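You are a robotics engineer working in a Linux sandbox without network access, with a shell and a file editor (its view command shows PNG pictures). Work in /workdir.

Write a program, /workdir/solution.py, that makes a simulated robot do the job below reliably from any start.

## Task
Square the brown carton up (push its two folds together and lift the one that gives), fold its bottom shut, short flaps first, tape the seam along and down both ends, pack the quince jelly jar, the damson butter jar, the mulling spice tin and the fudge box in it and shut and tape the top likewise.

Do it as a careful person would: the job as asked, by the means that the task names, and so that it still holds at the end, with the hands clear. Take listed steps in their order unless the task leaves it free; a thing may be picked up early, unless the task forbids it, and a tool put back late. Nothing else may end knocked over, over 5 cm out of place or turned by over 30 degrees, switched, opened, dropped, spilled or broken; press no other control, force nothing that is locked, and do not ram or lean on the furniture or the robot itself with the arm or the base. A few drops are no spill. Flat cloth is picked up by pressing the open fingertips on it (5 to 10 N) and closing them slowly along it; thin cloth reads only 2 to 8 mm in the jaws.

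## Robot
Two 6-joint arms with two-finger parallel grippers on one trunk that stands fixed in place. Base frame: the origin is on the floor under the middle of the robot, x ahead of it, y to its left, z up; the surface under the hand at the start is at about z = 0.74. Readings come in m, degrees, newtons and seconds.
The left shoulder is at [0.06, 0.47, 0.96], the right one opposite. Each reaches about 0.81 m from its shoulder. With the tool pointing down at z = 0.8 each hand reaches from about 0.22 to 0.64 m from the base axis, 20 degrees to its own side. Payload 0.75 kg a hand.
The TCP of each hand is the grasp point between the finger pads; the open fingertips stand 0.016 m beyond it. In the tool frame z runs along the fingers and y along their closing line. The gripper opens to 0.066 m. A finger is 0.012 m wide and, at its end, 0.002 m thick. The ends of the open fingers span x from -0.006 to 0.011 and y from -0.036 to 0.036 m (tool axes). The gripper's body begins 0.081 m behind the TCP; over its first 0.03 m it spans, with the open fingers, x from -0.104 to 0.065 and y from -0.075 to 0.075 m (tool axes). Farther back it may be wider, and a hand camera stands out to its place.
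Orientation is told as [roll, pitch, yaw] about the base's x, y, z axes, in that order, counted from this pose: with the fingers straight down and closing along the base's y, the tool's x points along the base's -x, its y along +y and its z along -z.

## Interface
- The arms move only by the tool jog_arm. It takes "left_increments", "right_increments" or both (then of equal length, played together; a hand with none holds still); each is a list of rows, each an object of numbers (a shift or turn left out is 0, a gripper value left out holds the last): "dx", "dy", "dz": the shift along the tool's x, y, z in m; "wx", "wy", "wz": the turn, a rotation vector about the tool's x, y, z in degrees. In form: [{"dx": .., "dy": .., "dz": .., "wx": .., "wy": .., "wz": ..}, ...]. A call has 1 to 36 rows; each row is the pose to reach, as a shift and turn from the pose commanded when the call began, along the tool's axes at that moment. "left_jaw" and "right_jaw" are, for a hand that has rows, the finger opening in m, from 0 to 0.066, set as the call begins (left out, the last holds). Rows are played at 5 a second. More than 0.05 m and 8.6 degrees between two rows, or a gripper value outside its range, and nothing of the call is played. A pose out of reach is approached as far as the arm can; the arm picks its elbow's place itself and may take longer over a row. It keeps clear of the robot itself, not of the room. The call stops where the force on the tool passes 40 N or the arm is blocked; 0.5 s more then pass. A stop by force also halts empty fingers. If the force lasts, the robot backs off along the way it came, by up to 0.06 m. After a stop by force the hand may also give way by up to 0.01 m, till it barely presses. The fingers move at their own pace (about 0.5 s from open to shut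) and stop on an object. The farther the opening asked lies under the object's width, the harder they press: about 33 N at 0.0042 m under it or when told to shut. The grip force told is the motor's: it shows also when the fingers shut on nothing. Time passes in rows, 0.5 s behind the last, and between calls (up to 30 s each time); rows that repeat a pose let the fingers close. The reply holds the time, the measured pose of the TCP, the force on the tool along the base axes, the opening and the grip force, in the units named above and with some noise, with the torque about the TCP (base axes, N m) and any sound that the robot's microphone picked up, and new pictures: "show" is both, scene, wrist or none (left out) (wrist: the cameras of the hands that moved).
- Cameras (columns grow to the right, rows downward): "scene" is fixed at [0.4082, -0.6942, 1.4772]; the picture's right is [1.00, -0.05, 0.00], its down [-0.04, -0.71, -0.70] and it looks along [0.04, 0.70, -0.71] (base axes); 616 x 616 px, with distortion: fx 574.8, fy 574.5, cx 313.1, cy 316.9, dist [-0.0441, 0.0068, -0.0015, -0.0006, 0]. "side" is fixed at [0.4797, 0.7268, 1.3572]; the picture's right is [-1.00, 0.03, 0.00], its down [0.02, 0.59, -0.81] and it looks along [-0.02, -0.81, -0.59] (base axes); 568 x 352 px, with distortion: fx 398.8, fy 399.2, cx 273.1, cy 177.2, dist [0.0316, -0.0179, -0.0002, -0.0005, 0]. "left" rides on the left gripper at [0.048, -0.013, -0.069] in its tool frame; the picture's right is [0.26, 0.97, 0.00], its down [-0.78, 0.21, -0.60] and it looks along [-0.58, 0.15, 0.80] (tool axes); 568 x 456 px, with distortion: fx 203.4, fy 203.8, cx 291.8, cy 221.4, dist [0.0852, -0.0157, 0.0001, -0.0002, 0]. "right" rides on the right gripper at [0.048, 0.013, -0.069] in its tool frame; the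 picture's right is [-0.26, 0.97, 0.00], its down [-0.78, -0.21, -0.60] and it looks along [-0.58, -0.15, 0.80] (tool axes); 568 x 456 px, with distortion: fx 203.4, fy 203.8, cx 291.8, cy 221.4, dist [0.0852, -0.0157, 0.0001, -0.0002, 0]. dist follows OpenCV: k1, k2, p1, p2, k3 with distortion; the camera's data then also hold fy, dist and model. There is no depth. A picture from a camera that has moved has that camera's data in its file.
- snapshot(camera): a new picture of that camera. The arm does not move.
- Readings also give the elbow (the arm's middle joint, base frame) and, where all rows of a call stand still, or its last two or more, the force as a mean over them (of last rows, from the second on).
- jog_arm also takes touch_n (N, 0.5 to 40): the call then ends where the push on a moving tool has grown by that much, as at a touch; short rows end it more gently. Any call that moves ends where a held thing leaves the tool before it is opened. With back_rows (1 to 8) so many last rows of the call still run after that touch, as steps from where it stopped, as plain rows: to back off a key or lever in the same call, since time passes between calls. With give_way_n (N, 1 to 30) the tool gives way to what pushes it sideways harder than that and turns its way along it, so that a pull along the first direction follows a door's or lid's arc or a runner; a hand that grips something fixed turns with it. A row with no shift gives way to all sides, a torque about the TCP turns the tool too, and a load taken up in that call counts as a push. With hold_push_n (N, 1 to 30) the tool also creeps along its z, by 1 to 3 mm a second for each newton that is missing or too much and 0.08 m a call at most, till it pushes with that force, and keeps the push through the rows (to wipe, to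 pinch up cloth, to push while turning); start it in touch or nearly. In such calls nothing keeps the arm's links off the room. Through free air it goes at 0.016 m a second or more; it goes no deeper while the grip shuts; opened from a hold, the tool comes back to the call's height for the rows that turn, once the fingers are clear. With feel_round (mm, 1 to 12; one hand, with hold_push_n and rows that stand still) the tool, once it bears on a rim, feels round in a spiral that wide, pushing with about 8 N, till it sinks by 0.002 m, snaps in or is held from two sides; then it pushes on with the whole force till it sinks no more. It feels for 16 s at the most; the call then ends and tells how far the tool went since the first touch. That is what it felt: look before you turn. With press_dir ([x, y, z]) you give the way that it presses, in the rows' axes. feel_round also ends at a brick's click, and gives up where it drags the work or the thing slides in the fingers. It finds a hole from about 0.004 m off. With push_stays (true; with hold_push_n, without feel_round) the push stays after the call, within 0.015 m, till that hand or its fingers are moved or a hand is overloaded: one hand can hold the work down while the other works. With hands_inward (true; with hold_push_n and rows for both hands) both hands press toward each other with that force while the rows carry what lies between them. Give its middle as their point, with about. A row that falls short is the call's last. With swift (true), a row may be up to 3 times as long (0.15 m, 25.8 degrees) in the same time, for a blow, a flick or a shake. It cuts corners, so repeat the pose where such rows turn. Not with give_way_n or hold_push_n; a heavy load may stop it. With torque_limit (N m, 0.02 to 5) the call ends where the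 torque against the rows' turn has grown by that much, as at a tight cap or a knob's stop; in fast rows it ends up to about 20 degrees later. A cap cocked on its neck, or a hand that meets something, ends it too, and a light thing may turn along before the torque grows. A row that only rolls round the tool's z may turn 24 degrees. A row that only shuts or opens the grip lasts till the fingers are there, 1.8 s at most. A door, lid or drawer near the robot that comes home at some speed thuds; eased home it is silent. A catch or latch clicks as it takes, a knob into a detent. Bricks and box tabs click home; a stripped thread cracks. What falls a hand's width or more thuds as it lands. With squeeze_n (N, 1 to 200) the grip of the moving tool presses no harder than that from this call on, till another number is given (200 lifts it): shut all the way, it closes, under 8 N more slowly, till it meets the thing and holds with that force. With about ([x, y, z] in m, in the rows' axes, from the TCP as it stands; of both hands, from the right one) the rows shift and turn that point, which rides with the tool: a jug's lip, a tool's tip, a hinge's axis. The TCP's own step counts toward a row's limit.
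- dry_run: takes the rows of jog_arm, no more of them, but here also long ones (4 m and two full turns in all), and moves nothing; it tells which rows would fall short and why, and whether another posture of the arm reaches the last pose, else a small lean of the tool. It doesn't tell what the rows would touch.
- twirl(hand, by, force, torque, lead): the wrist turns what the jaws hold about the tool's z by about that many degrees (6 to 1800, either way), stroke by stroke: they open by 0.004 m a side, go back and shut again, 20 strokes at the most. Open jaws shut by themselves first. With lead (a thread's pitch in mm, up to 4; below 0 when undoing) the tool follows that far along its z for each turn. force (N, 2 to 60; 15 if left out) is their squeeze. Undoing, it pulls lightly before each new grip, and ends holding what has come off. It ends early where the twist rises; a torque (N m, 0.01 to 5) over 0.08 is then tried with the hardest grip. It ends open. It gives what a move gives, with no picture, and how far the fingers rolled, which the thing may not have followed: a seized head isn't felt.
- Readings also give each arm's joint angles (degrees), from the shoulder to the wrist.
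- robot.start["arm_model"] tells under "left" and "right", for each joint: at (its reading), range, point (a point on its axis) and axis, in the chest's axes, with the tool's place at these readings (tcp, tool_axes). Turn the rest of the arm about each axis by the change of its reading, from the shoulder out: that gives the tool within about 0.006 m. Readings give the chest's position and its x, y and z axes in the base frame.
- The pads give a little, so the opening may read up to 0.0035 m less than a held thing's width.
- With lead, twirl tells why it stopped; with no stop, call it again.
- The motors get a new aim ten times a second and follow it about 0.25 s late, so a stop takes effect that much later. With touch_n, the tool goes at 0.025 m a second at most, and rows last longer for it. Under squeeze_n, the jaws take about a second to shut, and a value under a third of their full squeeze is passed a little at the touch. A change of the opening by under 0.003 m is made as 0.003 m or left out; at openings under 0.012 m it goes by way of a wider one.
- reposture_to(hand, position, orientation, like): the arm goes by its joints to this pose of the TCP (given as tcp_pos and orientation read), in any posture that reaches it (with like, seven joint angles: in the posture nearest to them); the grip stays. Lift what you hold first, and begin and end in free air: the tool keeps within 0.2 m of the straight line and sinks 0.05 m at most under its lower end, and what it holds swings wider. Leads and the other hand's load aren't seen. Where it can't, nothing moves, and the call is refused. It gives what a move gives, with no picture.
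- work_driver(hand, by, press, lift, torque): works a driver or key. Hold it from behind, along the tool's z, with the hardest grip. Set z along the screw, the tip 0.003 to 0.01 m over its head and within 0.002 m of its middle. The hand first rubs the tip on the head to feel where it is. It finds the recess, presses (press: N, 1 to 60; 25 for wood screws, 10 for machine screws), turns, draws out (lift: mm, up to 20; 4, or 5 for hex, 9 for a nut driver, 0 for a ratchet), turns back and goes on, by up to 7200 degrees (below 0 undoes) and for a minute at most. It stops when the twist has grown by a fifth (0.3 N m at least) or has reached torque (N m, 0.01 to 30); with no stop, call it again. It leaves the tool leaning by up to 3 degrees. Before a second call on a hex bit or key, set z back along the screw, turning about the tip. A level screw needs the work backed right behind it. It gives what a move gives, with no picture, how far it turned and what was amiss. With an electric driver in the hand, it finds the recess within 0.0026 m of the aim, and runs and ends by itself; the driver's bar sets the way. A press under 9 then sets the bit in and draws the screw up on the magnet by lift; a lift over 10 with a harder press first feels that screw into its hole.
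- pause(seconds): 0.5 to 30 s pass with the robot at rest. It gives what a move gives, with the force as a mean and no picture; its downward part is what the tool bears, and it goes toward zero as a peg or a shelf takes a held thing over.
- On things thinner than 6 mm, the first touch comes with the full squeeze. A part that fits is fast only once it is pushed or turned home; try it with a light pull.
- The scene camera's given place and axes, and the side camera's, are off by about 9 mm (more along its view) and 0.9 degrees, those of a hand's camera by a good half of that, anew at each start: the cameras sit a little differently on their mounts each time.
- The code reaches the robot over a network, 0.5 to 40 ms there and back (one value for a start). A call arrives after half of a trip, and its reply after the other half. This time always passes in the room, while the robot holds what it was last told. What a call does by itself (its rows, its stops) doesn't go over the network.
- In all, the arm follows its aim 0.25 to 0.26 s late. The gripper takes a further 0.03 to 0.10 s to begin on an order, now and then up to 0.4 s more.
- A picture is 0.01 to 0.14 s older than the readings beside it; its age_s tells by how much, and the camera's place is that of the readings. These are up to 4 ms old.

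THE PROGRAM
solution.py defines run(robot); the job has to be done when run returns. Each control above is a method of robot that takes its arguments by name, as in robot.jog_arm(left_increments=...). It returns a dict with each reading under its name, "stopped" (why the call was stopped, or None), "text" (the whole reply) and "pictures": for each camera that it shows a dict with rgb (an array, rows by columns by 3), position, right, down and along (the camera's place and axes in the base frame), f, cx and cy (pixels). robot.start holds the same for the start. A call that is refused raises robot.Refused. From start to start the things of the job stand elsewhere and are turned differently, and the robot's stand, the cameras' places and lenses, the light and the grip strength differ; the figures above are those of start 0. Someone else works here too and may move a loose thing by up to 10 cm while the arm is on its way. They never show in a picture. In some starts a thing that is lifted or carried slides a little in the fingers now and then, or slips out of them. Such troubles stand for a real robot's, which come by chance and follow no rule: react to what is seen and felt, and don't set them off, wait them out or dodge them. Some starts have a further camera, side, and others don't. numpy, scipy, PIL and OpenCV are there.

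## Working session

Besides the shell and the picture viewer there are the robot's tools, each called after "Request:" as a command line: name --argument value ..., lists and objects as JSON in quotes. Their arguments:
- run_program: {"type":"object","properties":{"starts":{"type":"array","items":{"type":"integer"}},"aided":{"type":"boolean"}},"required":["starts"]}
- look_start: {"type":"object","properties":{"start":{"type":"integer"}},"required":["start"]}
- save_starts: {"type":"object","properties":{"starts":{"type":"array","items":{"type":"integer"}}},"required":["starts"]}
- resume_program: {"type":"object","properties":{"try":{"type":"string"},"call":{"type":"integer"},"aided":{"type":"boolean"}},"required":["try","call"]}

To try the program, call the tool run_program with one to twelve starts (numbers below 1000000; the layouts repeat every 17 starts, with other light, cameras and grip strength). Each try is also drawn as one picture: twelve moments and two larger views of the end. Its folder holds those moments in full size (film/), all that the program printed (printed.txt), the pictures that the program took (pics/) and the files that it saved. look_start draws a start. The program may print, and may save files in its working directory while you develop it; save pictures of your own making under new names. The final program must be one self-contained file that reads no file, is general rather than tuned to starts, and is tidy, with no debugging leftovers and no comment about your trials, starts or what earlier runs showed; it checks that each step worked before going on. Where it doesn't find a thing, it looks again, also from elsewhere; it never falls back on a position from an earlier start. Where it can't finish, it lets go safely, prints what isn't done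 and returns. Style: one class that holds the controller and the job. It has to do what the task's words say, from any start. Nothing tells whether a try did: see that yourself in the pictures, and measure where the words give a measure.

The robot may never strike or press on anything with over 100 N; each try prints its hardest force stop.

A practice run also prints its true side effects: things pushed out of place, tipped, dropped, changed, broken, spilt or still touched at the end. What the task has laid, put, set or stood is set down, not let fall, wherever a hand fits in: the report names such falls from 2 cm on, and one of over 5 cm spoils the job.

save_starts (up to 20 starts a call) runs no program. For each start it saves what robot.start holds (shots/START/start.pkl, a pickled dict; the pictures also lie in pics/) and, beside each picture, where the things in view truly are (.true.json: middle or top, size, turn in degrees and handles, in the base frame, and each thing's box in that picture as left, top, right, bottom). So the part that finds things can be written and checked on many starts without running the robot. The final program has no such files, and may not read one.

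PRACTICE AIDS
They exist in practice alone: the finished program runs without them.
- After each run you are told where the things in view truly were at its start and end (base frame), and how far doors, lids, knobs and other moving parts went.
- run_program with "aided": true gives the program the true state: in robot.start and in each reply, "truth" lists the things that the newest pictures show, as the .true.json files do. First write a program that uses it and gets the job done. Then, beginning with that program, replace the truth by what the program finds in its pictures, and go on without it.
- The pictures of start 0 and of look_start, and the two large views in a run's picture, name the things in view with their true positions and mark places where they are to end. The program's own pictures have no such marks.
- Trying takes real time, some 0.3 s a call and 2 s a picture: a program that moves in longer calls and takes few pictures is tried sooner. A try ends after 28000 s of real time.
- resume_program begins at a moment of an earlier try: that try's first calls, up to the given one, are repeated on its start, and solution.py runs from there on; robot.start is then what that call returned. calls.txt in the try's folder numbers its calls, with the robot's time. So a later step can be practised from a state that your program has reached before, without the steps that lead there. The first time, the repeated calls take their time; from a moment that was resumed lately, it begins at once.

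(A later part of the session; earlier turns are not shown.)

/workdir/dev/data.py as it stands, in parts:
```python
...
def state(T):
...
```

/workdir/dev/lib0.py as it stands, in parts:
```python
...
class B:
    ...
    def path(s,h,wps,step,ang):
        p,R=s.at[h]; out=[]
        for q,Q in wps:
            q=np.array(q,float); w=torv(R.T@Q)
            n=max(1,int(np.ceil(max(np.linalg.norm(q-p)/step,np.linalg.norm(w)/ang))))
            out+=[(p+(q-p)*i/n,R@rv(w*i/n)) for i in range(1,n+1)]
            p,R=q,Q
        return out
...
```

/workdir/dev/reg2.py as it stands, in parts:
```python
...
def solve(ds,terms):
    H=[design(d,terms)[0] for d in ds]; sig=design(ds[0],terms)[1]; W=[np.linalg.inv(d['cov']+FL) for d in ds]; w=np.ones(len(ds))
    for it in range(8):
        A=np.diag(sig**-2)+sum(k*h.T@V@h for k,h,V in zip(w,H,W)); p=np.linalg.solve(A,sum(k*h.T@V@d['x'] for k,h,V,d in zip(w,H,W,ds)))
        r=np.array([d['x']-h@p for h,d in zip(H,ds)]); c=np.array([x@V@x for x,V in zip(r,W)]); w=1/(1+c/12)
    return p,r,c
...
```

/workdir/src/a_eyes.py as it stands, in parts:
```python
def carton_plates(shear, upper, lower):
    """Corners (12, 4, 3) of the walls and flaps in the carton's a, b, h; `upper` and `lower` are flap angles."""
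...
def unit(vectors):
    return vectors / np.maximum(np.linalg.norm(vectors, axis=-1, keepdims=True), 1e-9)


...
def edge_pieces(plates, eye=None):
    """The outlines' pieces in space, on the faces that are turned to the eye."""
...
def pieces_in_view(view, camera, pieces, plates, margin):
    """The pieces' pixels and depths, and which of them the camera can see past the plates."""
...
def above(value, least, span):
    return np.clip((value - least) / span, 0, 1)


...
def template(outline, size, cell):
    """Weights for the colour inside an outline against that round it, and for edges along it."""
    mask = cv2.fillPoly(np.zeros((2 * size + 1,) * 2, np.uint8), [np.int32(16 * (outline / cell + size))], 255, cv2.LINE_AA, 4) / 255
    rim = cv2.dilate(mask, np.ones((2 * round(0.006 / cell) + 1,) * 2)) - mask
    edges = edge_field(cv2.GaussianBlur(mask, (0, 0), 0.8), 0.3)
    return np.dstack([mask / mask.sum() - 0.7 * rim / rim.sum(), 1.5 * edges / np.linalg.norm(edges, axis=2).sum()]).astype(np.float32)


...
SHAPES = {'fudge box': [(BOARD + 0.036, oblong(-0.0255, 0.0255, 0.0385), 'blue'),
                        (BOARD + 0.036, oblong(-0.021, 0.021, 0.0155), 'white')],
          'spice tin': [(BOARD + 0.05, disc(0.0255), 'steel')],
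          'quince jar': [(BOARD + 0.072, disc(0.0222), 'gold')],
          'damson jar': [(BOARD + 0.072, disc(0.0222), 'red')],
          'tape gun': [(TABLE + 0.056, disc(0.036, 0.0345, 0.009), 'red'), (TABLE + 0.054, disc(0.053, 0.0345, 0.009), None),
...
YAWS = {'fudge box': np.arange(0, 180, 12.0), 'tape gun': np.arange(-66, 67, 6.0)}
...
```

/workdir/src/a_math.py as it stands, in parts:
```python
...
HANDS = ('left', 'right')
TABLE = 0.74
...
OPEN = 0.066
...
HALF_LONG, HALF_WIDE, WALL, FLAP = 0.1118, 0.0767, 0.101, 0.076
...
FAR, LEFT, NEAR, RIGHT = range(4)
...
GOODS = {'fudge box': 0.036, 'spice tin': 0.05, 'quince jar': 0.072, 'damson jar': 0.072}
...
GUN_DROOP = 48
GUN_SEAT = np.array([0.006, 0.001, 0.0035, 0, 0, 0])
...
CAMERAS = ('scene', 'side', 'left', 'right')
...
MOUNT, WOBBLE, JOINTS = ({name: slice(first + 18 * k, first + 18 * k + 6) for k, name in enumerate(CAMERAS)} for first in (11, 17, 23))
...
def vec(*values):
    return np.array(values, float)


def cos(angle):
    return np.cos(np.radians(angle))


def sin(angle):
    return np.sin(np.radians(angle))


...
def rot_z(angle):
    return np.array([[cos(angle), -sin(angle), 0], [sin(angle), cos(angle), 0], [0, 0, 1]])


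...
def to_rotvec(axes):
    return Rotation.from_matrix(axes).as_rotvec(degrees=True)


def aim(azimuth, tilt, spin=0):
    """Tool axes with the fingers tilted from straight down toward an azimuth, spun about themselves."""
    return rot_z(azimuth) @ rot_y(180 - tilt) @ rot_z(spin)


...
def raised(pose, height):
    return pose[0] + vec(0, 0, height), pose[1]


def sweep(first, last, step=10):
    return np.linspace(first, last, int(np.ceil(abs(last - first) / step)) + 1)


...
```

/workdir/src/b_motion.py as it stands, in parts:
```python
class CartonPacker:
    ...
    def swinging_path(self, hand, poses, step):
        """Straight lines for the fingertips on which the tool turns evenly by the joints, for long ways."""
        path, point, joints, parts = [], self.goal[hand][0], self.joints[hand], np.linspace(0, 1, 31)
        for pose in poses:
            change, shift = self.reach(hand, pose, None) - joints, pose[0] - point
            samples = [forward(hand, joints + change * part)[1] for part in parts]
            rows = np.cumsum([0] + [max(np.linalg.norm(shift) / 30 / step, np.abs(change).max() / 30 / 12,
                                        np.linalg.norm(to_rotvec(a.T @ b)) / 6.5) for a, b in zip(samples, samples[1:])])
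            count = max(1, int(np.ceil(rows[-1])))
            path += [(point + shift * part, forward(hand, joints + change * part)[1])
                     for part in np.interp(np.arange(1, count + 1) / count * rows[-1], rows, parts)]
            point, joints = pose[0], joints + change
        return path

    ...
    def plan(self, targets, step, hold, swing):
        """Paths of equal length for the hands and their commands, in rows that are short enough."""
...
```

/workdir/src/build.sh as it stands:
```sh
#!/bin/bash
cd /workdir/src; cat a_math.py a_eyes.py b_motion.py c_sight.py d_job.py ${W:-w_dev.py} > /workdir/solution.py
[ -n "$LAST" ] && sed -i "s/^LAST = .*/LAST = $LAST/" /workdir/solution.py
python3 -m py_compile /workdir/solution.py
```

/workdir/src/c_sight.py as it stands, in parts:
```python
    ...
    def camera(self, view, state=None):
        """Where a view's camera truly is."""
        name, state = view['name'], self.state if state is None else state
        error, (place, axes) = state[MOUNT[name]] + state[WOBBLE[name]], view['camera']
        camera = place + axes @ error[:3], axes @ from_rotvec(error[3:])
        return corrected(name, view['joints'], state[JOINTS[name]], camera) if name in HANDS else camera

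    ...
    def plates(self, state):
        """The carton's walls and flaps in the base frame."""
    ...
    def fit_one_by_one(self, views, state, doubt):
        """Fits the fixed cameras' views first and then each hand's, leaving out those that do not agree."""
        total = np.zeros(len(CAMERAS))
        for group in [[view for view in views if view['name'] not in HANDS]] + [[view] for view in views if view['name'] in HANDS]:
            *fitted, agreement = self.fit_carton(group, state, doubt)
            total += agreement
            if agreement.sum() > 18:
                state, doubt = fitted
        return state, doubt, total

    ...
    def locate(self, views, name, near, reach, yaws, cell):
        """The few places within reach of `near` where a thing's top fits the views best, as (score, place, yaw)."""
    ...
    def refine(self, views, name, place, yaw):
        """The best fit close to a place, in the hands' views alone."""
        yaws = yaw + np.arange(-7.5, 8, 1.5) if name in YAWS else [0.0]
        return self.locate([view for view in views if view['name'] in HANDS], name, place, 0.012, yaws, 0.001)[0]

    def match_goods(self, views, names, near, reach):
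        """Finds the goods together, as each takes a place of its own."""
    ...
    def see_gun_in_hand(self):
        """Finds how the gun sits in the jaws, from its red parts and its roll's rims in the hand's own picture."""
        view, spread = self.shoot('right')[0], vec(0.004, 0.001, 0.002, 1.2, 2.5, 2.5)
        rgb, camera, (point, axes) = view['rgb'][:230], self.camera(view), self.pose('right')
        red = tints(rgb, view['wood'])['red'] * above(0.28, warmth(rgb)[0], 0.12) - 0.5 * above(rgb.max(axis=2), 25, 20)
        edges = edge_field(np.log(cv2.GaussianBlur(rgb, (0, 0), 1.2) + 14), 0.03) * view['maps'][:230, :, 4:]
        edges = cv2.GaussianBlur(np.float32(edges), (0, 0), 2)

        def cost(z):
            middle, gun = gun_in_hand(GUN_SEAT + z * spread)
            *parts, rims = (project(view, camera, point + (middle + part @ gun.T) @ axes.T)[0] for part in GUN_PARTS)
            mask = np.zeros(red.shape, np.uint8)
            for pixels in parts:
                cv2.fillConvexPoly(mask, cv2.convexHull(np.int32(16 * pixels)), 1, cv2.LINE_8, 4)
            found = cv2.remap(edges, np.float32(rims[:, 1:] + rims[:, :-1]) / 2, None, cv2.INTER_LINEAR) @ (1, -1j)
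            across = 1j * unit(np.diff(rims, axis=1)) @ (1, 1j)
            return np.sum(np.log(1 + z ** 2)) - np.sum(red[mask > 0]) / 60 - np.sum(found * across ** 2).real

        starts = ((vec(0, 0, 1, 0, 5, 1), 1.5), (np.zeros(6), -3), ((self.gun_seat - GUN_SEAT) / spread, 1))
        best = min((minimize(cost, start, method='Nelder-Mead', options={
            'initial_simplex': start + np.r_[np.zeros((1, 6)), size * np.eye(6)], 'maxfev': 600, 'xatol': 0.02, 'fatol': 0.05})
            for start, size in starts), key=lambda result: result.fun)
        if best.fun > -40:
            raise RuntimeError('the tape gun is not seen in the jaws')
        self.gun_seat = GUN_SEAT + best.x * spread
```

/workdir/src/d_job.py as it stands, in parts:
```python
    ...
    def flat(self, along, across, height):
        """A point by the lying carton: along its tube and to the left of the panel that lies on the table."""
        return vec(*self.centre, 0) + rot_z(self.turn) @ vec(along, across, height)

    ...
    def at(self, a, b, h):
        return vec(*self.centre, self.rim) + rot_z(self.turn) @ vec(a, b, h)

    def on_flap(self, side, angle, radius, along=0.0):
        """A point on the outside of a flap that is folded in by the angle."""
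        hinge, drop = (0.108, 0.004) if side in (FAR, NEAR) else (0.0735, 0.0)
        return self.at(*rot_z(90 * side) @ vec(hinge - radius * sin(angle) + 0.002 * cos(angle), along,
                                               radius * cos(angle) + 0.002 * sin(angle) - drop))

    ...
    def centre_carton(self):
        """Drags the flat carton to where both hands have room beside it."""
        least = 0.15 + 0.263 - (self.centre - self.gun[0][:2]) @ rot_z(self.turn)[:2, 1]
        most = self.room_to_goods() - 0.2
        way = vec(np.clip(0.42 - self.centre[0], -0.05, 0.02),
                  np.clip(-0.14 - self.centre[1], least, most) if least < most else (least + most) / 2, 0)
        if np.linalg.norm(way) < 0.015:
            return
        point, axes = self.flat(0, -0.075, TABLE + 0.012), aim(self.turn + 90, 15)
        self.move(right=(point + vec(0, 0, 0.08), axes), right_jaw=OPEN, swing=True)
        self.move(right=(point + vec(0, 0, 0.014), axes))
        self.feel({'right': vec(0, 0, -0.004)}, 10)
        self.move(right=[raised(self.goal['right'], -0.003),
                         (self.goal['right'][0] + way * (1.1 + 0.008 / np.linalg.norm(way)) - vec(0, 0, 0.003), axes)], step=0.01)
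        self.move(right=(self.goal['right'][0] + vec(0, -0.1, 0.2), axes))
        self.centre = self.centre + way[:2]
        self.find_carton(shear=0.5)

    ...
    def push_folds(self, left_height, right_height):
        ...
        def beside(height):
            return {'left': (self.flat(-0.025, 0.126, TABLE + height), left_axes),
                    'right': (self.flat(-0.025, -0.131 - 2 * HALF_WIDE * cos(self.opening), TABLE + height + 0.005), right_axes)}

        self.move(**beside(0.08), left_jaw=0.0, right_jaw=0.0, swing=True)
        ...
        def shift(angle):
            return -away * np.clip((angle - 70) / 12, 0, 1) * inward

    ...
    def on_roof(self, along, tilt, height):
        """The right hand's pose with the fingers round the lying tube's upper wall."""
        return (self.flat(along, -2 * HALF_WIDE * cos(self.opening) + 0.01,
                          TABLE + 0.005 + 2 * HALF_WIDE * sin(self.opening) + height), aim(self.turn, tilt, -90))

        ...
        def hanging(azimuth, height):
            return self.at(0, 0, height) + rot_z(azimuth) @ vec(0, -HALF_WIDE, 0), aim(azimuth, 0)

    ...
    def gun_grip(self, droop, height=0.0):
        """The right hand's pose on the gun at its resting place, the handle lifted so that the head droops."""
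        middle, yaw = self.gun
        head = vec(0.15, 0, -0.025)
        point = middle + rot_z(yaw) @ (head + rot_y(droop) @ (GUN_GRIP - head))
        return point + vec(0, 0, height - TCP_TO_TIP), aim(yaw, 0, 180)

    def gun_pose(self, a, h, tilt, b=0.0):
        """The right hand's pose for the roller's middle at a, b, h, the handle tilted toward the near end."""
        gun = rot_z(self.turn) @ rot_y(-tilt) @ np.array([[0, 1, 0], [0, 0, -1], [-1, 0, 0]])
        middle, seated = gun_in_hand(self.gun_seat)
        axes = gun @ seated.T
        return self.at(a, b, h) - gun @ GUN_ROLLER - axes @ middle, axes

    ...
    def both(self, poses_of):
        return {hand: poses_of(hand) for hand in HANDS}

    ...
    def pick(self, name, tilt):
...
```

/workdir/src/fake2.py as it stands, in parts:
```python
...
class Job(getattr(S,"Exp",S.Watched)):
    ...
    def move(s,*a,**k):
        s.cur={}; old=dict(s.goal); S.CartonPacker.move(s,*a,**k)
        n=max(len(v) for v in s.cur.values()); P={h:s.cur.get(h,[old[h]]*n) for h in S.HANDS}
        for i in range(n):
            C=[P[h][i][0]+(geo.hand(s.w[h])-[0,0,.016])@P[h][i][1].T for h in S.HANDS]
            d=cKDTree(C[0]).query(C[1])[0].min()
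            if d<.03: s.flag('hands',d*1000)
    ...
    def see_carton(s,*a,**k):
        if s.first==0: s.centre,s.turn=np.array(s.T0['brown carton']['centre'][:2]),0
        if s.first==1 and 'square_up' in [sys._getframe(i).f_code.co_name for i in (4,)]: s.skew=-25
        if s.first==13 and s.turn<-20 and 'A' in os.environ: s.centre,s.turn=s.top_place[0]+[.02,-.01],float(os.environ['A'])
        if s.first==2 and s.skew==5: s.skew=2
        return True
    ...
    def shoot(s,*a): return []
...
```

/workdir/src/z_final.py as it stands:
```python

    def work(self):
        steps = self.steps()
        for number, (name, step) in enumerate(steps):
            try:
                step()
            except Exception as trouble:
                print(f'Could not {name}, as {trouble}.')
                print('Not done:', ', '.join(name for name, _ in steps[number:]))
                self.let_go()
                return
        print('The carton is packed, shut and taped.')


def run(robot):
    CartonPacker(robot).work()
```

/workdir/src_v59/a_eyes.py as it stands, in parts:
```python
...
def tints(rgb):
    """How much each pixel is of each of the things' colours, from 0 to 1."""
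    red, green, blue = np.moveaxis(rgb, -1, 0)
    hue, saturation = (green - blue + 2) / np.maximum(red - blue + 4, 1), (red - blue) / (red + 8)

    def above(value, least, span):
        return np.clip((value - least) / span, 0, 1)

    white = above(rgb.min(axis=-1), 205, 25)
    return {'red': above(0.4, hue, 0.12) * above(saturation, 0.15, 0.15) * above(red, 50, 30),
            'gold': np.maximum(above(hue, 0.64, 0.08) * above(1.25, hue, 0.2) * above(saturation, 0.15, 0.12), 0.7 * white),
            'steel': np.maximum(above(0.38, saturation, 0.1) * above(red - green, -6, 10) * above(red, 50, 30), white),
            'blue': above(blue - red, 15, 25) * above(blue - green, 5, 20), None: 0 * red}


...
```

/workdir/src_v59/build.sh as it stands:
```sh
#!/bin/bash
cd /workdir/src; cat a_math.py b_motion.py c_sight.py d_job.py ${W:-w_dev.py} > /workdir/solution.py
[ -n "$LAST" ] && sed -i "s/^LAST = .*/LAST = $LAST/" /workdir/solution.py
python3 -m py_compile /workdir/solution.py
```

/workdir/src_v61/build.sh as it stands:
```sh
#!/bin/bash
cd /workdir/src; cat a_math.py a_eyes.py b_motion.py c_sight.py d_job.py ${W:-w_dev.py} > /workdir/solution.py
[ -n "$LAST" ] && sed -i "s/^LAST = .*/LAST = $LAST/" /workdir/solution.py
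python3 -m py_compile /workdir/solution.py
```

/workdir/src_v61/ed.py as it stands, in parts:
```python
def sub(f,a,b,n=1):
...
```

```bash
cd /workdir/src; cp -r /workdir/src /workdir/src_v62; cat > wrap.py <<'E'
"Re-wraps lines over the limit inside brackets; the syntax tree stays the same."
import tokenize,io,ast,sys
LIM=120
def wrap_once(text,skip):
    lines=text.split('\n'); stack=[]; cands={}; prev=None
    for t in tokenize.generate_tokens(io.StringIO(text).readline):
        r,c=t.start
        if stack and prev is not None and prev.end[0]==r and len(lines[r-1])>LIM and t.string not in ')]}' and t.type not in (tokenize.NL,tokenize.COMMENT):
            kind=0 if t.string=='for' else 0.3 if prev.string==',' else 0.5 if t.string in ('if','else','and','or') and t.type==tokenize.NAME else 1.0 if t.string in ('+','-') and prev.end[1]<c and prev.string not in ',:' and (prev.type!=tokenize.OP or prev.string in ')]') else 1.4 if t.string in ('*','@','/') and prev.string!=',' and prev.end[1]<c else None
            if kind is not None: cands.setdefault(r,[]).append((c,stack[-1],len(stack),kind))
        if t.type==tokenize.OP and t.string in '([{': stack.append(t.end[1] if lines[r-1][t.end[1]:].strip() else len(lines[r-1])-len(lines[r-1].lstrip())+4)
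        elif t.type==tokenize.OP and t.string in ')]}': stack.pop()
        prev=t
    for r,cs in sorted(cands.items()):
        line=lines[r-1]
        if line in skip: continue
        ok=[(d*1.0+k*.6-c*.004+max(0,ind-48)*.04,c,ind) for c,ind,d,k in cs if len(line[:c].rstrip())<=LIM and ind+len(line)-c<=LIM and ind<60 and len(line)-c>8]
        nxt=lines[r] if r<len(lines) else ''
        if not ok: skip.add(line); continue
        _,c,ind=min(ok)
        opens=line[c:].count('(')+line[c:].count('[')-line[c:].count(')')-line[c:].count(']')
        if opens>0: skip.add(line); continue
        lines[r-1:r]=[line[:c].rstrip(),' '*ind+line[c:]]
        return '\n'.join(lines)
for f in ('a_math.py','a_eyes.py','b_motion.py','c_sight.py','d_job.py'):
    src=open(f).read(); head='' if f[0] in 'ab' else 'class A:\n'; text=head+src; skip=set()
    while True:
        new=wrap_once(text,skip)
        if new is None: break
        text=new
    assert ast.dump(ast.parse(text))==ast.dump(ast.parse(head+src)); open(f,'w').write(text[len(head):])
E
python3 wrap.py; diff -u ../src_v62/d_job.py d_job.py | grep '^[+]' | cut -c2-; awk 'length>120 {print FILENAME":"FNR": "$0}' a_math.py a_eyes.py b_motion.py c_sight.py d_job.py z_final.py
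```

```text
++ d_job.py	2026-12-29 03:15:08.623833742 +0000
        if not (self.see_carton(0.015, 4, 0.5, first, search=True)
                and self.see_carton(0.004, 1, 0.5, second, still=True)):
                         (self.goal['right'][0] + way * (1.1 + 0.008 / np.linalg.norm(way)) - vec(0, 0, 0.003), axes)],
                  step=0.01)
        for attempt, heights in enumerate(((0.0015, 0.001), (0.0003, 0.002), (0.003, 0.0), (0.001, -0.001),
                                           (0.002, 0.003))):
                    'right': (self.flat(-0.025, -0.131 - 2 * HALF_WIDE * cos(self.opening), TABLE + height + 0.005),
                              right_axes)}
        self.move(left=(left + left_height * up - 0.018 * inward, left_axes),
                  right=(right + 0.012 * inward, right_axes), step=0.01)
            if slid or press > (0.022 if self.opening < 8
                                else 0.005) or np.linalg.norm(self.reading['right_wrist_force']) > 30:
            radius, depth = np.interp(angle, (30, 50, 72, 88),
                                      (0.144, 0.147, 0.147, 0.15)), np.interp(angle, (72, 88), (0, 0.01))
        self.move(right=back + [(back[-1][0] - 0.04 * inward, back[-1][1])],
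                  left=[left_pose(max(angle, 110)) for angle in angles])
        self.centre, self.skew = (hinge + shift(90)
                                  + HALF_LONG * inward)[:2] + (self.centre - hinge[:2]) @ along * along, -25
        self.move(right=[self.on_roof(-0.1, 60, height), self.on_roof(-0.145, 56, height),
                         self.on_roof(-0.15, 50, 0.12)])
        self.move(right=[(vec(0.45, -0.17, 0.99), aim(pitched, 0)), hanging(pitched + 25, 0.05),
                         hanging(180 + self.turn, 0.028)],
                  left=[(self.at(-0.2, 0.14, 0.15), aim(self.turn - 15, 35)),
                        (self.at(-0.22, -0.01, 0.13), aim(self.turn, 50))],
        self.move(right=raised(far(start), 0.04), right_jaw=OPEN, left=(self.at(-0.19, 0.03, 0.06), left_axes),
                  left_jaw=0.04,
        self.move(right=[(self.at(*place), upright)
                         for place in ((0.019, -0.015, 0.034), (0.005, -0.02, 0.005), (0.002, -0.028, -0.025))],
            return self.at(-0.04, side * np.interp(angle, (-60, -30), (0.17, 0.105)),
                           np.interp(angle, (-60, -30), (0, 0.03))), axes
        return self.on_flap(LEFT if side > 0 else RIGHT, angle, np.interp(angle, (-30, 30, 90), (0.05, 0.056, 0.046)),
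                            0.05 if side > 0 else -0.04), axes
            self.move(left=[(self.at(-0.12, 0.16, 0.11), aim(-60, 45)), raised(self.push('left', start), 0.08)],
                      left_jaw=0.02, swing=True)
        self.move(right=[(self.at(0.045, -0.032, -0.004), axes), (self.at(0.045, -0.032, -0.012), axes)],
                  right_jaw=0.03)
            self.move(right=[self.gun_grip(GUN_DROOP, 0.02)]
                      + [self.gun_grip(droop) for droop in sweep(GUN_DROOP, 0, 5)],
        self.move(right=[self.gun_pose(a, h, 10, 0.002)
                         for a, h in ((0.1, 0.012), (0.095, 0.014), (0.085, 0), (0.05, -0.004))],
            self.move(left=[(self.at(-0.08, 0.07, 0.06), aim(self.turn - 30, 30)), (self.at(0, 0.06, 0.04), axes)],
                      swing=True)
            self.move(left=[(self.at(0, 0.052, 0.004), axes), (self.at(-0.003, 0.063, -0.028), axes)], left_jaw=0.04,
                      step=0.018)
        self.move(**self.both(lambda hand: self.clamp(hand, 0.05, 0.04, 45, 180)), left_jaw=OPEN, right_jaw=OPEN,
                  swing=True)
        self.carry(vec(self.centre[0], lane), 0, lambda hand,
                   part: self.clamp(hand, gap, -0.045, 40 - 15 * part ** 2, 180), 8)
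            return self.on_flap(LEFT if side > 0 else RIGHT, -angle,
                                0.052) + vec(0, 0, height) + 0.033 * side * axes[:, 1], axes
        way_in = ((0.1, 0.02, 35), (0.075, -0.02, 30),
                  (0.012, -0.045, 27)) if pushing else ((-0.03, 0.06, 70), (-0.03, -0.022, 75))
        taping = [('fetch the tape gun', self.fetch_gun), ('tape the seam', self.lay_tape),
                  ('put the gun back', self.put_gun_back)]
c_sight.py:163:             state[WOBBLE[name]], fresh[WOBBLE[name]] = 0, np.repeat((0.001, 0.3) if name in HANDS else (0.0006, 0.04), 3)
d_job.py:275:         """Folds the far flap, which braces the tube, then the near one, and leaves the right hand's open fingers on both."""
d_job.py:494:         """The handle stands upright at first, or the gun's side plate would meet the rim before the roller meets the wall."""
d_job.py:540:         """Each rip tells of 2 cm laid. The gun turns in the jaws as it tilts and presses, so it is seen anew for each press."""
d_job.py:560:         """Presses the roller in till the tape takes, but not so hard that the carton slides; gives the a to roll down at."""
d_job.py:742:         """Sets a thing down at a, b in the carton, the fingers tilted toward an azimuth and tipped toward the far wall."""
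d_job.py:763:         """Tows the carton by the inside of its far right corner to where its top can be taped; it turns as it trails."""
```

```bash
cd /workdir/src; for f in a_math.py a_eyes.py b_motion.py c_sight.py; do diff -u ../src_v62/$f $f | grep '^[+]' | cut -c2-; done
```

```text
++ a_math.py	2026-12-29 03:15:07.220238415 +0000
MOUNT, WOBBLE, JOINTS = ({name: slice(first + 18 * k, first + 18 * k + 6) for k, name in enumerate(CAMERAS)}
                         for first in (11, 17, 23))
    joints = options[0] if near is None else near + min(((q - near + 180) % 360 - 180 for q in options),
                                                        key=np.linalg.norm)
    sag = np.sum(axes * np.cross(levers, vec(0, 0, -9.81)),
                 axis=1) * vec(0, 0.15 - 0.1 * sense[1], 0.04, 0.65, 0.35, 1.0)
++ a_eyes.py	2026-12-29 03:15:07.396030542 +0000
    return {'rgb': rgb, 'focal': focal, 'middle': middle,
            'camera': (np.array(picture['position'], float), left @ right),
        corner = corner + 0.0017 * normal * np.tanh(8
                                                    * np.sum(normal * unit(eye - plates.mean(axis=1)), axis=1))[:, None]
    samples = np.dstack([cv2.remap(view['maps'][..., part], flat, None, cv2.INTER_LINEAR)
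                         for part in (slice(3), slice(3, 5))])
    energy = (gaussian_filter1d(shades, 1.0, axis=1, order=1) ** 2
              + 1.7 * gaussian_filter1d(shades, 1.0, axis=1, order=2) ** 2)
    edge = strength ** 1.5 / (strength ** 1.5
                              + 25 ** 1.5) * (strength / maximum_filter1d(strength + 1e-6, 7, axis=1)) ** 2
        scores = 0.5 * np.sqrt(blur / 1.6) * pick(table,
                                                  trials @ gain.T).sum(axis=1) - 0.5 * np.sum(trials ** 2, axis=1)
    return cv2.remap(view['rgb'], pixels, None,
                     cv2.INTER_LINEAR), cv2.remap(view['maps'][..., 4], pixels, None, cv2.INTER_LINEAR)
            'gold': np.maximum(above(yellower + 0.6 * deeper, 0.05, 0.08) * above(yellower, -0.01, 0.04)
                               * above(1.25, hue, 0.2)
    mask = cv2.fillPoly(np.zeros((2 * size + 1,) * 2, np.uint8), [np.int32(16 * (outline / cell + size))], 255,
                        cv2.LINE_AA, 4) / 255
    return np.dstack([mask / mask.sum() - 0.7 * rim / rim.sum(),
                      1.5 * edges / np.linalg.norm(edges, axis=2).sum()]).astype(np.float32)
          'tape gun': [(TABLE + 0.056, disc(0.036, 0.0345, 0.009), 'red'),
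                       (TABLE + 0.054, disc(0.053, 0.0345, 0.009), None),
             np.array([(u, -0.0165 + side * (0.011 - bevel), w)
                       for u, bevel in ((-0.085, 0), (-0.021, 0), (-0.018, 0.003))
             np.array([[(0.0345 + 0.051 * cos(angle), 0.009 + 0.051 * sin(angle), w)
                        for angle in np.linspace(first, first + 65, 31)]
++ b_motion.py	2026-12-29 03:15:07.456560446 +0000
                                        np.linalg.norm(to_rotvec(a.T @ b)) / 6.5)
                                    for a, b in zip(samples, samples[1:])])
        paths = {hand: draw(hand, poses if isinstance(poses, list) else [poses], step)
                 for hand, poses in targets.items()}
        longest = max(np.linalg.norm(np.diff([self.sent[hand][0]] + [command[0][0] for command in commands], axis=0),
                                     axis=1).max()
        return self.plan(targets, 0.75 * step, hold,
                         swing) if longest > 0.046 and step > 0.008 else (paths, planned, count)
++ c_sight.py	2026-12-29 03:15:07.709317950 +0000
        return [self.view_of(name, self.call('snapshot', camera=name)['pictures'][name])
                for name in names if name in self.cameras]
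            gain = np.array([(pixels(error + nudge) - pixels(error))[:, 0].ravel() / 1e-4
                             for nudge in 1e-4 * np.eye(6)]).T
            plates = carton_plates(shear, np.zeros(4),
                                   np.zeros(4)) + vec(HALF_WIDE * sin(shear), HALF_WIDE * cos(shear), WALL / 2)
        moved = {k: edge_pieces(self.plates(state + nudges * (np.arange(STATE_SIZE) == k)))[:, :2].mean(axis=1)
                 for k in range(11)}
            pixels, depth, seen = pieces_in_view(view, camera, edge_pieces(plates, camera[0]), plates,
                                                 50 if wide else 0)
            parts.append((np.einsum('mc,mcz->mz', across, shifts), odds,
                          1.6 * np.hypot(1.2, 0.0015 * view['focal'][0] / depth),
        return state + root @ z, root @ np.linalg.solve(information,
                                                        root.T), np.bincount(cameras, agreement, len(CAMERAS))
        for group in [[view for view in views
                       if view['name'] not in HANDS]] + [[view] for view in views if view['name'] in HANDS]:
        trials += [(methods[1], 2.5, self.centre + 0.07 * vec(cos(angle), sin(angle)))
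                   for angle in range(30, 360, 60) if search]
        scores = np.array([np.mean([cv2.matchTemplate(field, template(outline @ rot_z(yaw)[:2, :2].T, size, cell),
                                                      cv2.TM_CCORR)
            return sum(score for score, _,
                       _ in choice) + 0.25 * sum(stayed) - 9 * np.sum(gaps < 0.045) - 0.15 * np.sum(gaps > 0.17)
        found = self.match_goods(views + self.shoot('left', 'scene', 'side'), list(GOODS),
                                 self.flat(0.03, 0.39, 0)[:2], 0.24)
        views, middle = self.shoot('left', 'scene',
                                   'side'), np.mean([place for place, _ in self.goods.values()], axis=0)
        return self.locate(self.shoot('left'), name, self.at(a, b, 0)[:2], 0.026, YAWS.get(name, [0.0]),
                           0.002)[0][0] > 0.7
        score, place, yaw = self.refine(views, 'tape gun',
                                        *self.locate(views, 'tape gun', near, reach, YAWS['tape gun'], 0.003)[0][1:])
            'initial_simplex': start + np.r_[np.zeros((1, 6)), size * np.eye(6)], 'maxfev': 600, 'xatol': 0.02,
            'fatol': 0.05})
```

```bash
cd /workdir/src; for f in a_math.py a_eyes.py b_motion.py c_sight.py d_job.py; do cp ../src_v62/$f $f; done; cat > /tmp/tidy.py <<'E'
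import sys; sys.path.insert(0,'/workdir/src')
from ed import *
def S(f,*pairs):
    for a,b in zip(pairs[::2],pairs[1::2]): sub(f,a,b)
S('a_math.py',
"enumerate(CAMERAS)} for first in (11, 17, 23))","enumerate(CAMERAS)}\n                         for first in (11, 17, 23))",
"    joints = options[0] if near is None else near + min(((q - near + 180) % 360 - 180 for q in options), key=np.linalg.norm)\n",
"    joints = options[0]\n    if near is not None:\n        joints = near + min(((q - near + 180) % 360 - 180 for q in options), key=np.linalg.norm)\n",
"    sag = np.sum(axes * np.cross(levers, vec(0, 0, -9.81)), axis=1) * vec(0, 0.15 - 0.1 * sense[1], 0.04, 0.65, 0.35, 1.0)\n",
"    softness = vec(0, 0.15 - 0.1 * sense[1], 0.04, 0.65, 0.35, 1.0)\n    sag = np.sum(axes * np.cross(levers, vec(0, 0, -9.81)), axis=1) * softness\n")
S('a_eyes.py',
"'middle': middle, 'camera': (np","'middle': middle,\n            'camera': (np",
"        corner = corner + 0.0017 * normal * np.tanh(8 * np.sum(normal * unit(eye - plates.mean(axis=1)), axis=1))[:, None]\n",
"        facing = np.sum(normal * unit(eye - plates.mean(axis=1)), axis=1)\n        corner = corner + 0.0017 * normal * np.tanh(8 * facing)[:, None]\n",
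"cv2.INTER_LINEAR) for part in (slice(3)","cv2.INTER_LINEAR)\n                         for part in (slice(3)",
"    energy = (gaussian_filter1d(shades, 1.0, axis=1, order=1) ** 2 + 1.7 * gaussian_filter1d(shades, 1.0, axis=1, order=2) ** 2)\n",
"    slope, curve = (gaussian_filter1d(shades, 1.0, axis=1, order=order) for order in (1, 2))\n    energy = slope ** 2 + 1.7 * curve ** 2\n",
"    edge = strength ** 1.5 / (strength ** 1.5 + 25 ** 1.5) * (strength / maximum_filter1d(strength + 1e-6, 7, axis=1)) ** 2\n",
"    peak = strength / maximum_filter1d(strength + 1e-6, 7, axis=1)\n    edge = strength ** 1.5 / (strength ** 1.5 + 25 ** 1.5) * peak ** 2\n",
"        scores = 0.5 * np.sqrt(blur / 1.6) * pick(table, trials @ gain.T).sum(axis=1) - 0.5 * np.sum(trials ** 2, axis=1)\n",
"        scores = np.sqrt(blur / 1.6) * pick(table, trials @ gain.T).sum(axis=1) - np.sum(trials ** 2, axis=1)\n",
"    return cv2.remap(view['rgb'], pixels, None, cv2.INTER_LINEAR), cv2.remap(view['maps'][..., 4], pixels, None, cv2.INTER_LINEAR)\n",
"    return [cv2.remap(image, pixels, None, cv2.INTER_LINEAR) for image in (view['rgb'], view['maps'][..., 4])]\n",
" * above(1.25, hue, 0.2)\n                               * above(saturation","\n                               * above(1.25, hue, 0.2) * above(saturation",
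"    mask = cv2.fillPoly(np.zeros((2 * size + 1,) * 2, np.uint8), [np.int32(16 * (outline / cell + size))], 255, cv2.LINE_AA, 4) / 255\n",
"    corners = np.int32(16 * (outline / cell + size))\n    mask = cv2.fillPoly(np.zeros((2 * size + 1,) * 2, np.uint8), [corners], 255, cv2.LINE_AA, 4) / 255\n",
"    return np.dstack([mask / mask.sum() - 0.7 * rim / rim.sum(), 1.5 * edges / np.linalg.norm(edges, axis=2).sum()]).astype(np.float32)\n",
"    colour = mask / mask.sum() - 0.7 * rim / rim.sum()\n    return np.float32(np.dstack([colour, 1.5 * edges / np.linalg.norm(edges, axis=2).sum()]))\n",
"0.009), 'red'), (TABLE + 0.054","0.009), 'red'),\n                       (TABLE + 0.054",
"(0.011 - bevel), w) for u, bevel","(0.011 - bevel), w)\n                       for u, bevel",
"sin(angle), w) for angle in np.linspace","sin(angle), w)\n                        for angle in np.linspace")
S('b_motion.py',
"""            rows = np.cumsum([0] + [max(np.linalg.norm(shift) / 30 / step, np.abs(change).max() / 30 / 12,
                                        np.linalg.norm(to_rotvec(a.T @ b)) / 6.5) for a, b in zip(samples, samples[1:])])
""","""            least = max(np.linalg.norm(shift) / 30 / step, np.abs(change).max() / 30 / 12)
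            rows = np.cumsum([0] + [max(least, np.linalg.norm(to_rotvec(a.T @ b)) / 6.5)
                                    for a, b in zip(samples, samples[1:])])
""",
"else [poses], step) for hand, poses","else [poses], step)\n                 for hand, poses",
"""        longest = max(np.linalg.norm(np.diff([self.sent[hand][0]] + [command[0][0] for command in commands], axis=0), axis=1).max()
                      for hand, commands in planned.items())
        return self.plan(targets, 0.75 * step, hold, swing) if longest > 0.046 and step > 0.008 else (paths, planned, count)
""","""        for hand, commands in planned.items():
            points = [self.sent[hand][0]] + [command[0][0] for command in commands]
            if np.linalg.norm(np.diff(points, axis=0), axis=1).max() > 0.046 and step > 0.008:
                return self.plan(targets, 0.75 * step, hold, swing)
        return paths, planned, count
""")
S('c_sight.py',
"['pictures'][name]) for name in names if","['pictures'][name])\n                for name in names if",
".ravel() / 1e-4 for nudge",".ravel() / 1e-4\n                             for nudge",
"            plates = carton_plates(shear, np.zeros(4), np.zeros(4)) + vec(HALF_WIDE * sin(shear), HALF_WIDE * cos(shear), WALL / 2)\n",
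"            middle = vec(HALF_WIDE * sin(shear), HALF_WIDE * cos(shear), WALL / 2)\n            plates = carton_plates(shear, np.zeros(4), np.zeros(4)) + middle\n",
".mean(axis=1) for k in range(11)}",".mean(axis=1)\n                 for k in range(11)}",
"            pixels, depth, seen = pieces_in_view(view, camera, edge_pieces(plates, camera[0]), plates, 50 if wide else 0)\n",
"            pieces = edge_pieces(plates, camera[0])\n            pixels, depth, seen = pieces_in_view(view, camera, pieces, plates, 50 if wide else 0)\n",
"""            parts.append((np.einsum('mc,mcz->mz', across, shifts), odds, 1.6 * np.hypot(1.2, 0.0015 * view['focal'][0] / depth),
""","""            noise = 1.6 * np.hypot(1.2, 0.0015 * view['focal'][0] / depth)
            parts.append((np.einsum('mc,mcz->mz', across, shifts), odds, noise,
""",
"        return state + root @ z, root @ np.linalg.solve(information, root.T), np.bincount(cameras, agreement, len(CAMERAS))\n",
"        doubt = root @ np.linalg.solve(information, root.T)\n        return state + root @ z, doubt, np.bincount(cameras, agreement, len(CAMERAS))\n",
"            state[WOBBLE[name]], fresh[WOBBLE[name]] = 0, np.repeat(","            state[WOBBLE[name]] = 0\n            fresh[WOBBLE[name]] = np.repeat(",
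"""        total = np.zeros(len(CAMERAS))
        for group in [[view for view in views if view['name'] not in HANDS]] + [[view] for view in views if view['name'] in HANDS]:
""","""        total, fixed = np.zeros(len(CAMERAS)), [view for view in views if view['name'] not in HANDS]
        for group in [fixed] + [[view] for view in views if view['name'] in HANDS]:
""",
"sin(angle))) for angle in range(30, 360, 60) if search]","sin(angle)))\n                   for angle in range(30, 360, 60) if search]",
"""        scores = np.array([np.mean([cv2.matchTemplate(field, template(outline @ rot_z(yaw)[:2, :2].T, size, cell), cv2.TM_CCORR)
                                    for field, (_, outline, _) in zip(fields, SHAPES[name])], axis=0) for yaw in yaws])
""","""        scores = np.mean([[cv2.matchTemplate(field, template(outline @ rot_z(yaw)[:2, :2].T, size, cell), cv2.TM_CCORR)
                           for yaw in yaws] for field, (_, outline, _) in zip(fields, SHAPES[name])], axis=0)
""",
"            return sum(score for score, _, _ in choice) + 0.25 * sum(stayed) - 9 * np.sum(gaps < 0.045) - 0.15 * np.sum(gaps > 0.17)\n",
"            odd_gaps = 9 * np.sum(gaps < 0.045) + 0.15 * np.sum(gaps > 0.17)\n            return sum(score for score, _, _ in choice) + 0.25 * sum(stayed) - odd_gaps\n",
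"        found = self.match_goods(views + self.shoot('left', 'scene', 'side'), list(GOODS), self.flat(0.03, 0.39, 0)[:2], 0.24)\n",
"        views = views + self.shoot('left', 'scene', 'side')\n        found = self.match_goods(views, list(GOODS), self.flat(0.03, 0.39, 0)[:2], 0.24)\n",
"        views, middle = self.shoot('left', 'scene', 'side'), np.mean([place for place, _ in self.goods.values()], axis=0)\n",
"        views = self.shoot('left', 'scene', 'side')\n        middle = np.mean([place for place, _ in self.goods.values()], axis=0)\n",
"        return self.locate(self.shoot('left'), name, self.at(a, b, 0)[:2], 0.026, YAWS.get(name, [0.0]), 0.002)[0][0] > 0.7\n",
"        found = self.locate(self.shoot('left'), name, self.at(a, b, 0)[:2], 0.026, YAWS.get(name, [0.0]), 0.002)\n        return found[0][0] > 0.7\n",
"        score, place, yaw = self.refine(views, 'tape gun', *self.locate(views, 'tape gun', near, reach, YAWS['tape gun'], 0.003)[0][1:])\n",
"        _, place, yaw = self.locate(views, 'tape gun', near, reach, YAWS['tape gun'], 0.003)[0]\n        score, place, yaw = self.refine(views, 'tape gun', place, yaw)\n",
"""        starts = ((vec(0, 0, 1, 0, 5, 1), 1.5), (np.zeros(6), -3), ((self.gun_seat - GUN_SEAT) / spread, 1))
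        best = min((minimize(cost, start, method='Nelder-Mead', options={
            'initial_simplex': start + np.r_[np.zeros((1, 6)), size * np.eye(6)], 'maxfev': 600, 'xatol': 0.02, 'fatol': 0.05})
            for start, size in starts), key=lambda result: result.fun)
""","""        def search(start, size):
            simplex = start + np.r_[np.zeros((1, 6)), size * np.eye(6)]
            return minimize(cost, start, method='Nelder-Mead',
                            options={'initial_simplex': simplex, 'maxfev': 600, 'xatol': 0.02, 'fatol': 0.05})

        starts = ((vec(0, 0, 1, 0, 5, 1), 1.5), (np.zeros(6), -3), ((self.gun_seat - GUN_SEAT) / spread, 1))
        best = min((search(*start) for start in starts), key=lambda result: result.fun)
""")
S('d_job.py',
"first, search=True) and self.see_carton(0.004","first, search=True)\n                and self.see_carton(0.004",
"""        self.move(right=[raised(self.goal['right'], -0.003),
                         (self.goal['right'][0] + way * (1.1 + 0.008 / np.linalg.norm(way)) - vec(0, 0, 0.003), axes)], step=0.01)
""","""        pressed = self.goal['right'][0] - vec(0, 0, 0.003)
        self.move(right=[(pressed, axes), (pressed + 1.1 * way + 0.008 * unit(way), axes)], step=0.01)
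""",
"        for attempt, heights in enumerate(((0.0015, 0.001), (0.0003, 0.002), (0.003, 0.0), (0.001, -0.001), (0.002, 0.003))):\n",
"        crease_heights = (0.0015, 0.001), (0.0003, 0.002), (0.003, 0.0), (0.001, -0.001), (0.002, 0.003)\n        for attempt, heights in enumerate(crease_heights):\n",
"""            return {'left': (self.flat(-0.025, 0.126, TABLE + height), left_axes),
                    'right': (self.flat(-0.025, -0.131 - 2 * HALF_WIDE * cos(self.opening), TABLE + height + 0.005), right_axes)}
""","""            right_fold = -0.131 - 2 * HALF_WIDE * cos(self.opening)
            return {'left': (self.flat(-0.025, 0.126, TABLE + height), left_axes),
                    'right': (self.flat(-0.025, right_fold, TABLE + height + 0.005), right_axes)}
""",
"0.018 * inward, left_axes), right=(right + 0.012","0.018 * inward, left_axes),\n                  right=(right + 0.012",
"            if slid or press > (0.022 if self.opening < 8 else 0.005) or np.linalg.norm(self.reading['right_wrist_force']) > 30:\n",
"            force = np.linalg.norm(self.reading['right_wrist_force'])\n            if slid or press > (0.022 if self.opening < 8 else 0.005) or force > 30:\n",
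"            radius, depth = np.interp(angle, (30, 50, 72, 88), (0.144, 0.147, 0.147, 0.15)), np.interp(angle, (72, 88), (0, 0.01))\n",
"            radius = np.interp(angle, (30, 50, 72, 88), (0.144, 0.147, 0.147, 0.15))\n            depth = np.interp(angle, (72, 88), (0, 0.01))\n",
"back[-1][1])], left=[left_pose","back[-1][1])],\n                  left=[left_pose",
"        self.centre, self.skew = (hinge + shift(90) + HALF_LONG * inward)[:2] + (self.centre - hinge[:2]) @ along * along, -25\n",
"        self.centre = (hinge + shift(90) + HALF_LONG * inward)[:2] + (self.centre - hinge[:2]) @ along * along\n        self.skew = -25\n",
"56, height), self.on_roof(-0.15, 50, 0.12)])","56, height),\n                         self.on_roof(-0.15, 50, 0.12)])",
"""hanging(pitched + 25, 0.05), hanging(180 + self.turn, 0.028)],
                  left=[(self.at(-0.2, 0.14, 0.15), aim(self.turn - 15, 35)), (self.at(-0.22, -0.01, 0.13), aim(self.turn, 50))],
                  swing=True)""","""hanging(pitched + 25, 0.05),
                         hanging(180 + self.turn, 0.028)],
                  left=[(self.at(-0.2, 0.14, 0.15), aim(self.turn - 15, 35)),
                        (self.at(-0.22, -0.01, 0.13), aim(self.turn, 50))], swing=True)""",
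"Folds the far flap, which braces the tube, then the near one, and leaves the right hand's open fingers on both.","Folds the far flap, which braces the tube, then the near one; the right hand's fingers end on both.",
"right_jaw=OPEN, left=(self.at(-0.19, 0.03, 0.06), left_axes), left_jaw=0.04,\n                  swing=True)","right_jaw=OPEN,\n                  left=(self.at(-0.19, 0.03, 0.06), left_axes), left_jaw=0.04, swing=True)",
"""        self.move(right=[(self.at(*place), upright) for place in ((0.019, -0.015, 0.034), (0.005, -0.02, 0.005), (0.002, -0.028, -0.025))],
                  step=0.012)
""","""        way_down = (0.019, -0.015, 0.034), (0.005, -0.02, 0.005), (0.002, -0.028, -0.025)
        self.move(right=[(self.at(*place), upright) for place in way_down], step=0.012)
""",
"""            return self.at(-0.04, side * np.interp(angle, (-60, -30), (0.17, 0.105)), np.interp(angle, (-60, -30), (0, 0.03))), axes
        return self.on_flap(LEFT if side > 0 else RIGHT, angle, np.interp(angle, (-30, 30, 90), (0.05, 0.056, 0.046)), 0.05 if side > 0 else -0.04), axes
""","""            b, h = (np.interp(angle, (-60, -30), ends) for ends in ((0.17, 0.105), (0, 0.03)))
            return self.at(-0.04, side * b, h), axes
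        radius = np.interp(angle, (-30, 30, 90), (0.05, 0.056, 0.046))
        return self.on_flap(LEFT if side > 0 else RIGHT, angle, radius, 0.05 if side > 0 else -0.04), axes
""",
"start), 0.08)], left_jaw=0.02, swing=True)","start), 0.08)],\n                      left_jaw=0.02, swing=True)",
"right=[(self.at(0.045, -0.032, -0.004), axes), (self.at(0.045, -0.032, -0.012), axes)], right_jaw","right=[(self.at(0.045, -0.032, h), axes) for h in (-0.004, -0.012)], right_jaw",
"""            self.move(right=[self.gun_grip(GUN_DROOP, 0.02)] + [self.gun_grip(droop) for droop in sweep(GUN_DROOP, 0, 5)],
                      step=0.02)
""","""            lowering = [self.gun_grip(droop) for droop in sweep(GUN_DROOP, 0, 5)]
            self.move(right=[self.gun_grip(GUN_DROOP, 0.02)] + lowering, step=0.02)
""",
"The handle stands upright at first, or the gun's side plate would meet the rim before the roller meets the wall.","The handle stands upright at first, or the gun's side plate would keep the roller off the wall.",
"""        self.move(right=[self.gun_pose(a, h, 10, 0.002) for a, h in ((0.1, 0.012), (0.095, 0.014), (0.085, 0), (0.05, -0.004))],
                  step=0.008)
""","""        over_edge = (0.1, 0.012), (0.095, 0.014), (0.085, 0), (0.05, -0.004)
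        self.move(right=[self.gun_pose(a, h, 10, 0.002) for a, h in over_edge], step=0.008)
""",
"(self.at(0, 0.06, 0.04), axes)], swing=True)","(self.at(0, 0.06, 0.04), axes)],\n                      swing=True)",
"-0.028), axes)], left_jaw=0.04, step=0.018)","-0.028), axes)],\n                      left_jaw=0.04, step=0.018)",
"Each rip tells of 2 cm laid. The gun turns in the jaws as it tilts and presses, so it is seen anew for each press.","Each rip tells of 2 cm laid. The gun turns in the jaws as it presses, so it is seen anew each time.",
"Presses the roller in till the tape takes, but not so hard that the carton slides; gives the a to roll down at.","Presses the roller in till the tape takes, short of sliding the carton; gives the a to roll down at.",
"45, 180)), left_jaw=OPEN, right_jaw=OPEN, swing=True)","45, 180)),\n                  left_jaw=OPEN, right_jaw=OPEN, swing=True)",
"lane), 0, lambda hand, part:","lane), 0,\n                   lambda hand, part:",
"            return self.on_flap(LEFT if side > 0 else RIGHT, -angle, 0.052) + vec(0, 0, height) + 0.033 * side * axes[:, 1], axes\n",
"            finger = self.on_flap(LEFT if side > 0 else RIGHT, -angle, 0.052) + vec(0, 0, height)\n            return finger + 0.033 * side * axes[:, 1], axes\n",
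"        way_in = ((0.1, 0.02, 35), (0.075, -0.02, 30), (0.012, -0.045, 27)) if pushing else ((-0.03, 0.06, 70), (-0.03, -0.022, 75))\n",
"        way_in = (((0.1, 0.02, 35), (0.075, -0.02, 30), (0.012, -0.045, 27)) if pushing\n                  else ((-0.03, 0.06, 70), (-0.03, -0.022, 75)))\n",
"Sets a thing down at a, b in the carton, the fingers tilted toward an azimuth and tipped toward the far wall.","Sets a thing down at a, b, the fingers tilted toward an azimuth and tipped toward the far wall.",
"Tows the carton by the inside of its far right corner to where its top can be taped; it turns as it trails.","Tows the carton by its far right corner to where its top can be taped; it turns as it trails.",
"self.lay_tape), ('put the gun back'","self.lay_tape),\n                  ('put the gun back'")
E
python3 /tmp/tidy.py; awk 'length>120 {print FILENAME":"FNR": "$0}' a_math.py a_eyes.py b_motion.py c_sight.py d_job.py z_final.py; bash build.sh; python3 fake2.py 0 5 13 2>&1 | tail -4; cd ../dev; python3 cmp.py "062_start12[02]" see_good,see_packed,see_carton;  OMP_NUM_THREADS=1 python3 seat.py "062_start132" | tail -1
```

```text
14 fold_short_flaps 1231 hands : 0:15 5:15 13:15
14 trap_short_flaps 1187 hands : 0:20 5:19 13:19
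16 hold_beside_seam 1455 hands : 0:29
16 lift_gun 1409 left fast joint : 0:-21 5:-20 13:-20
120 1.80 e[-3  3]0 1.86 e[-4  3]-1 [0 0 0] [1 0 0] fud 1.61(absent 0.38)(next 0.28) [0 0 0] [0 0 0] spi 1.81(next 0.56) [0 0 0] qui 1.74(next 0.48) dam 1.82
122 1.80 e[-2 -3]-1 1.88 e[-2 -4]-1 [0 0 0] [0 0 0] fud 1.59(absent 0.34)(next 0.24) [0 0 0] [0 0 0] spi 1.99(next 0.45) [0 0 0] qui 1.57(next 0.44) dam 1.44
19 [-0.4  0.1  1.1  1.1  0.9 -0.1] [2.4 3.7 3.6 1.1 0.8 1.2] 0.2668740749359131
```

```bash
cd /workdir/src; W=z_final.py bash build.sh; python3 unused.py; cp /workdir/solution.py /workdir/dev/final_v63.py; grep -n "open(\|pickle\|truth" /workdir/solution.py
```

```text
method __init__
func run
1751 lines; over 130: 0 over 120: 0 120
```

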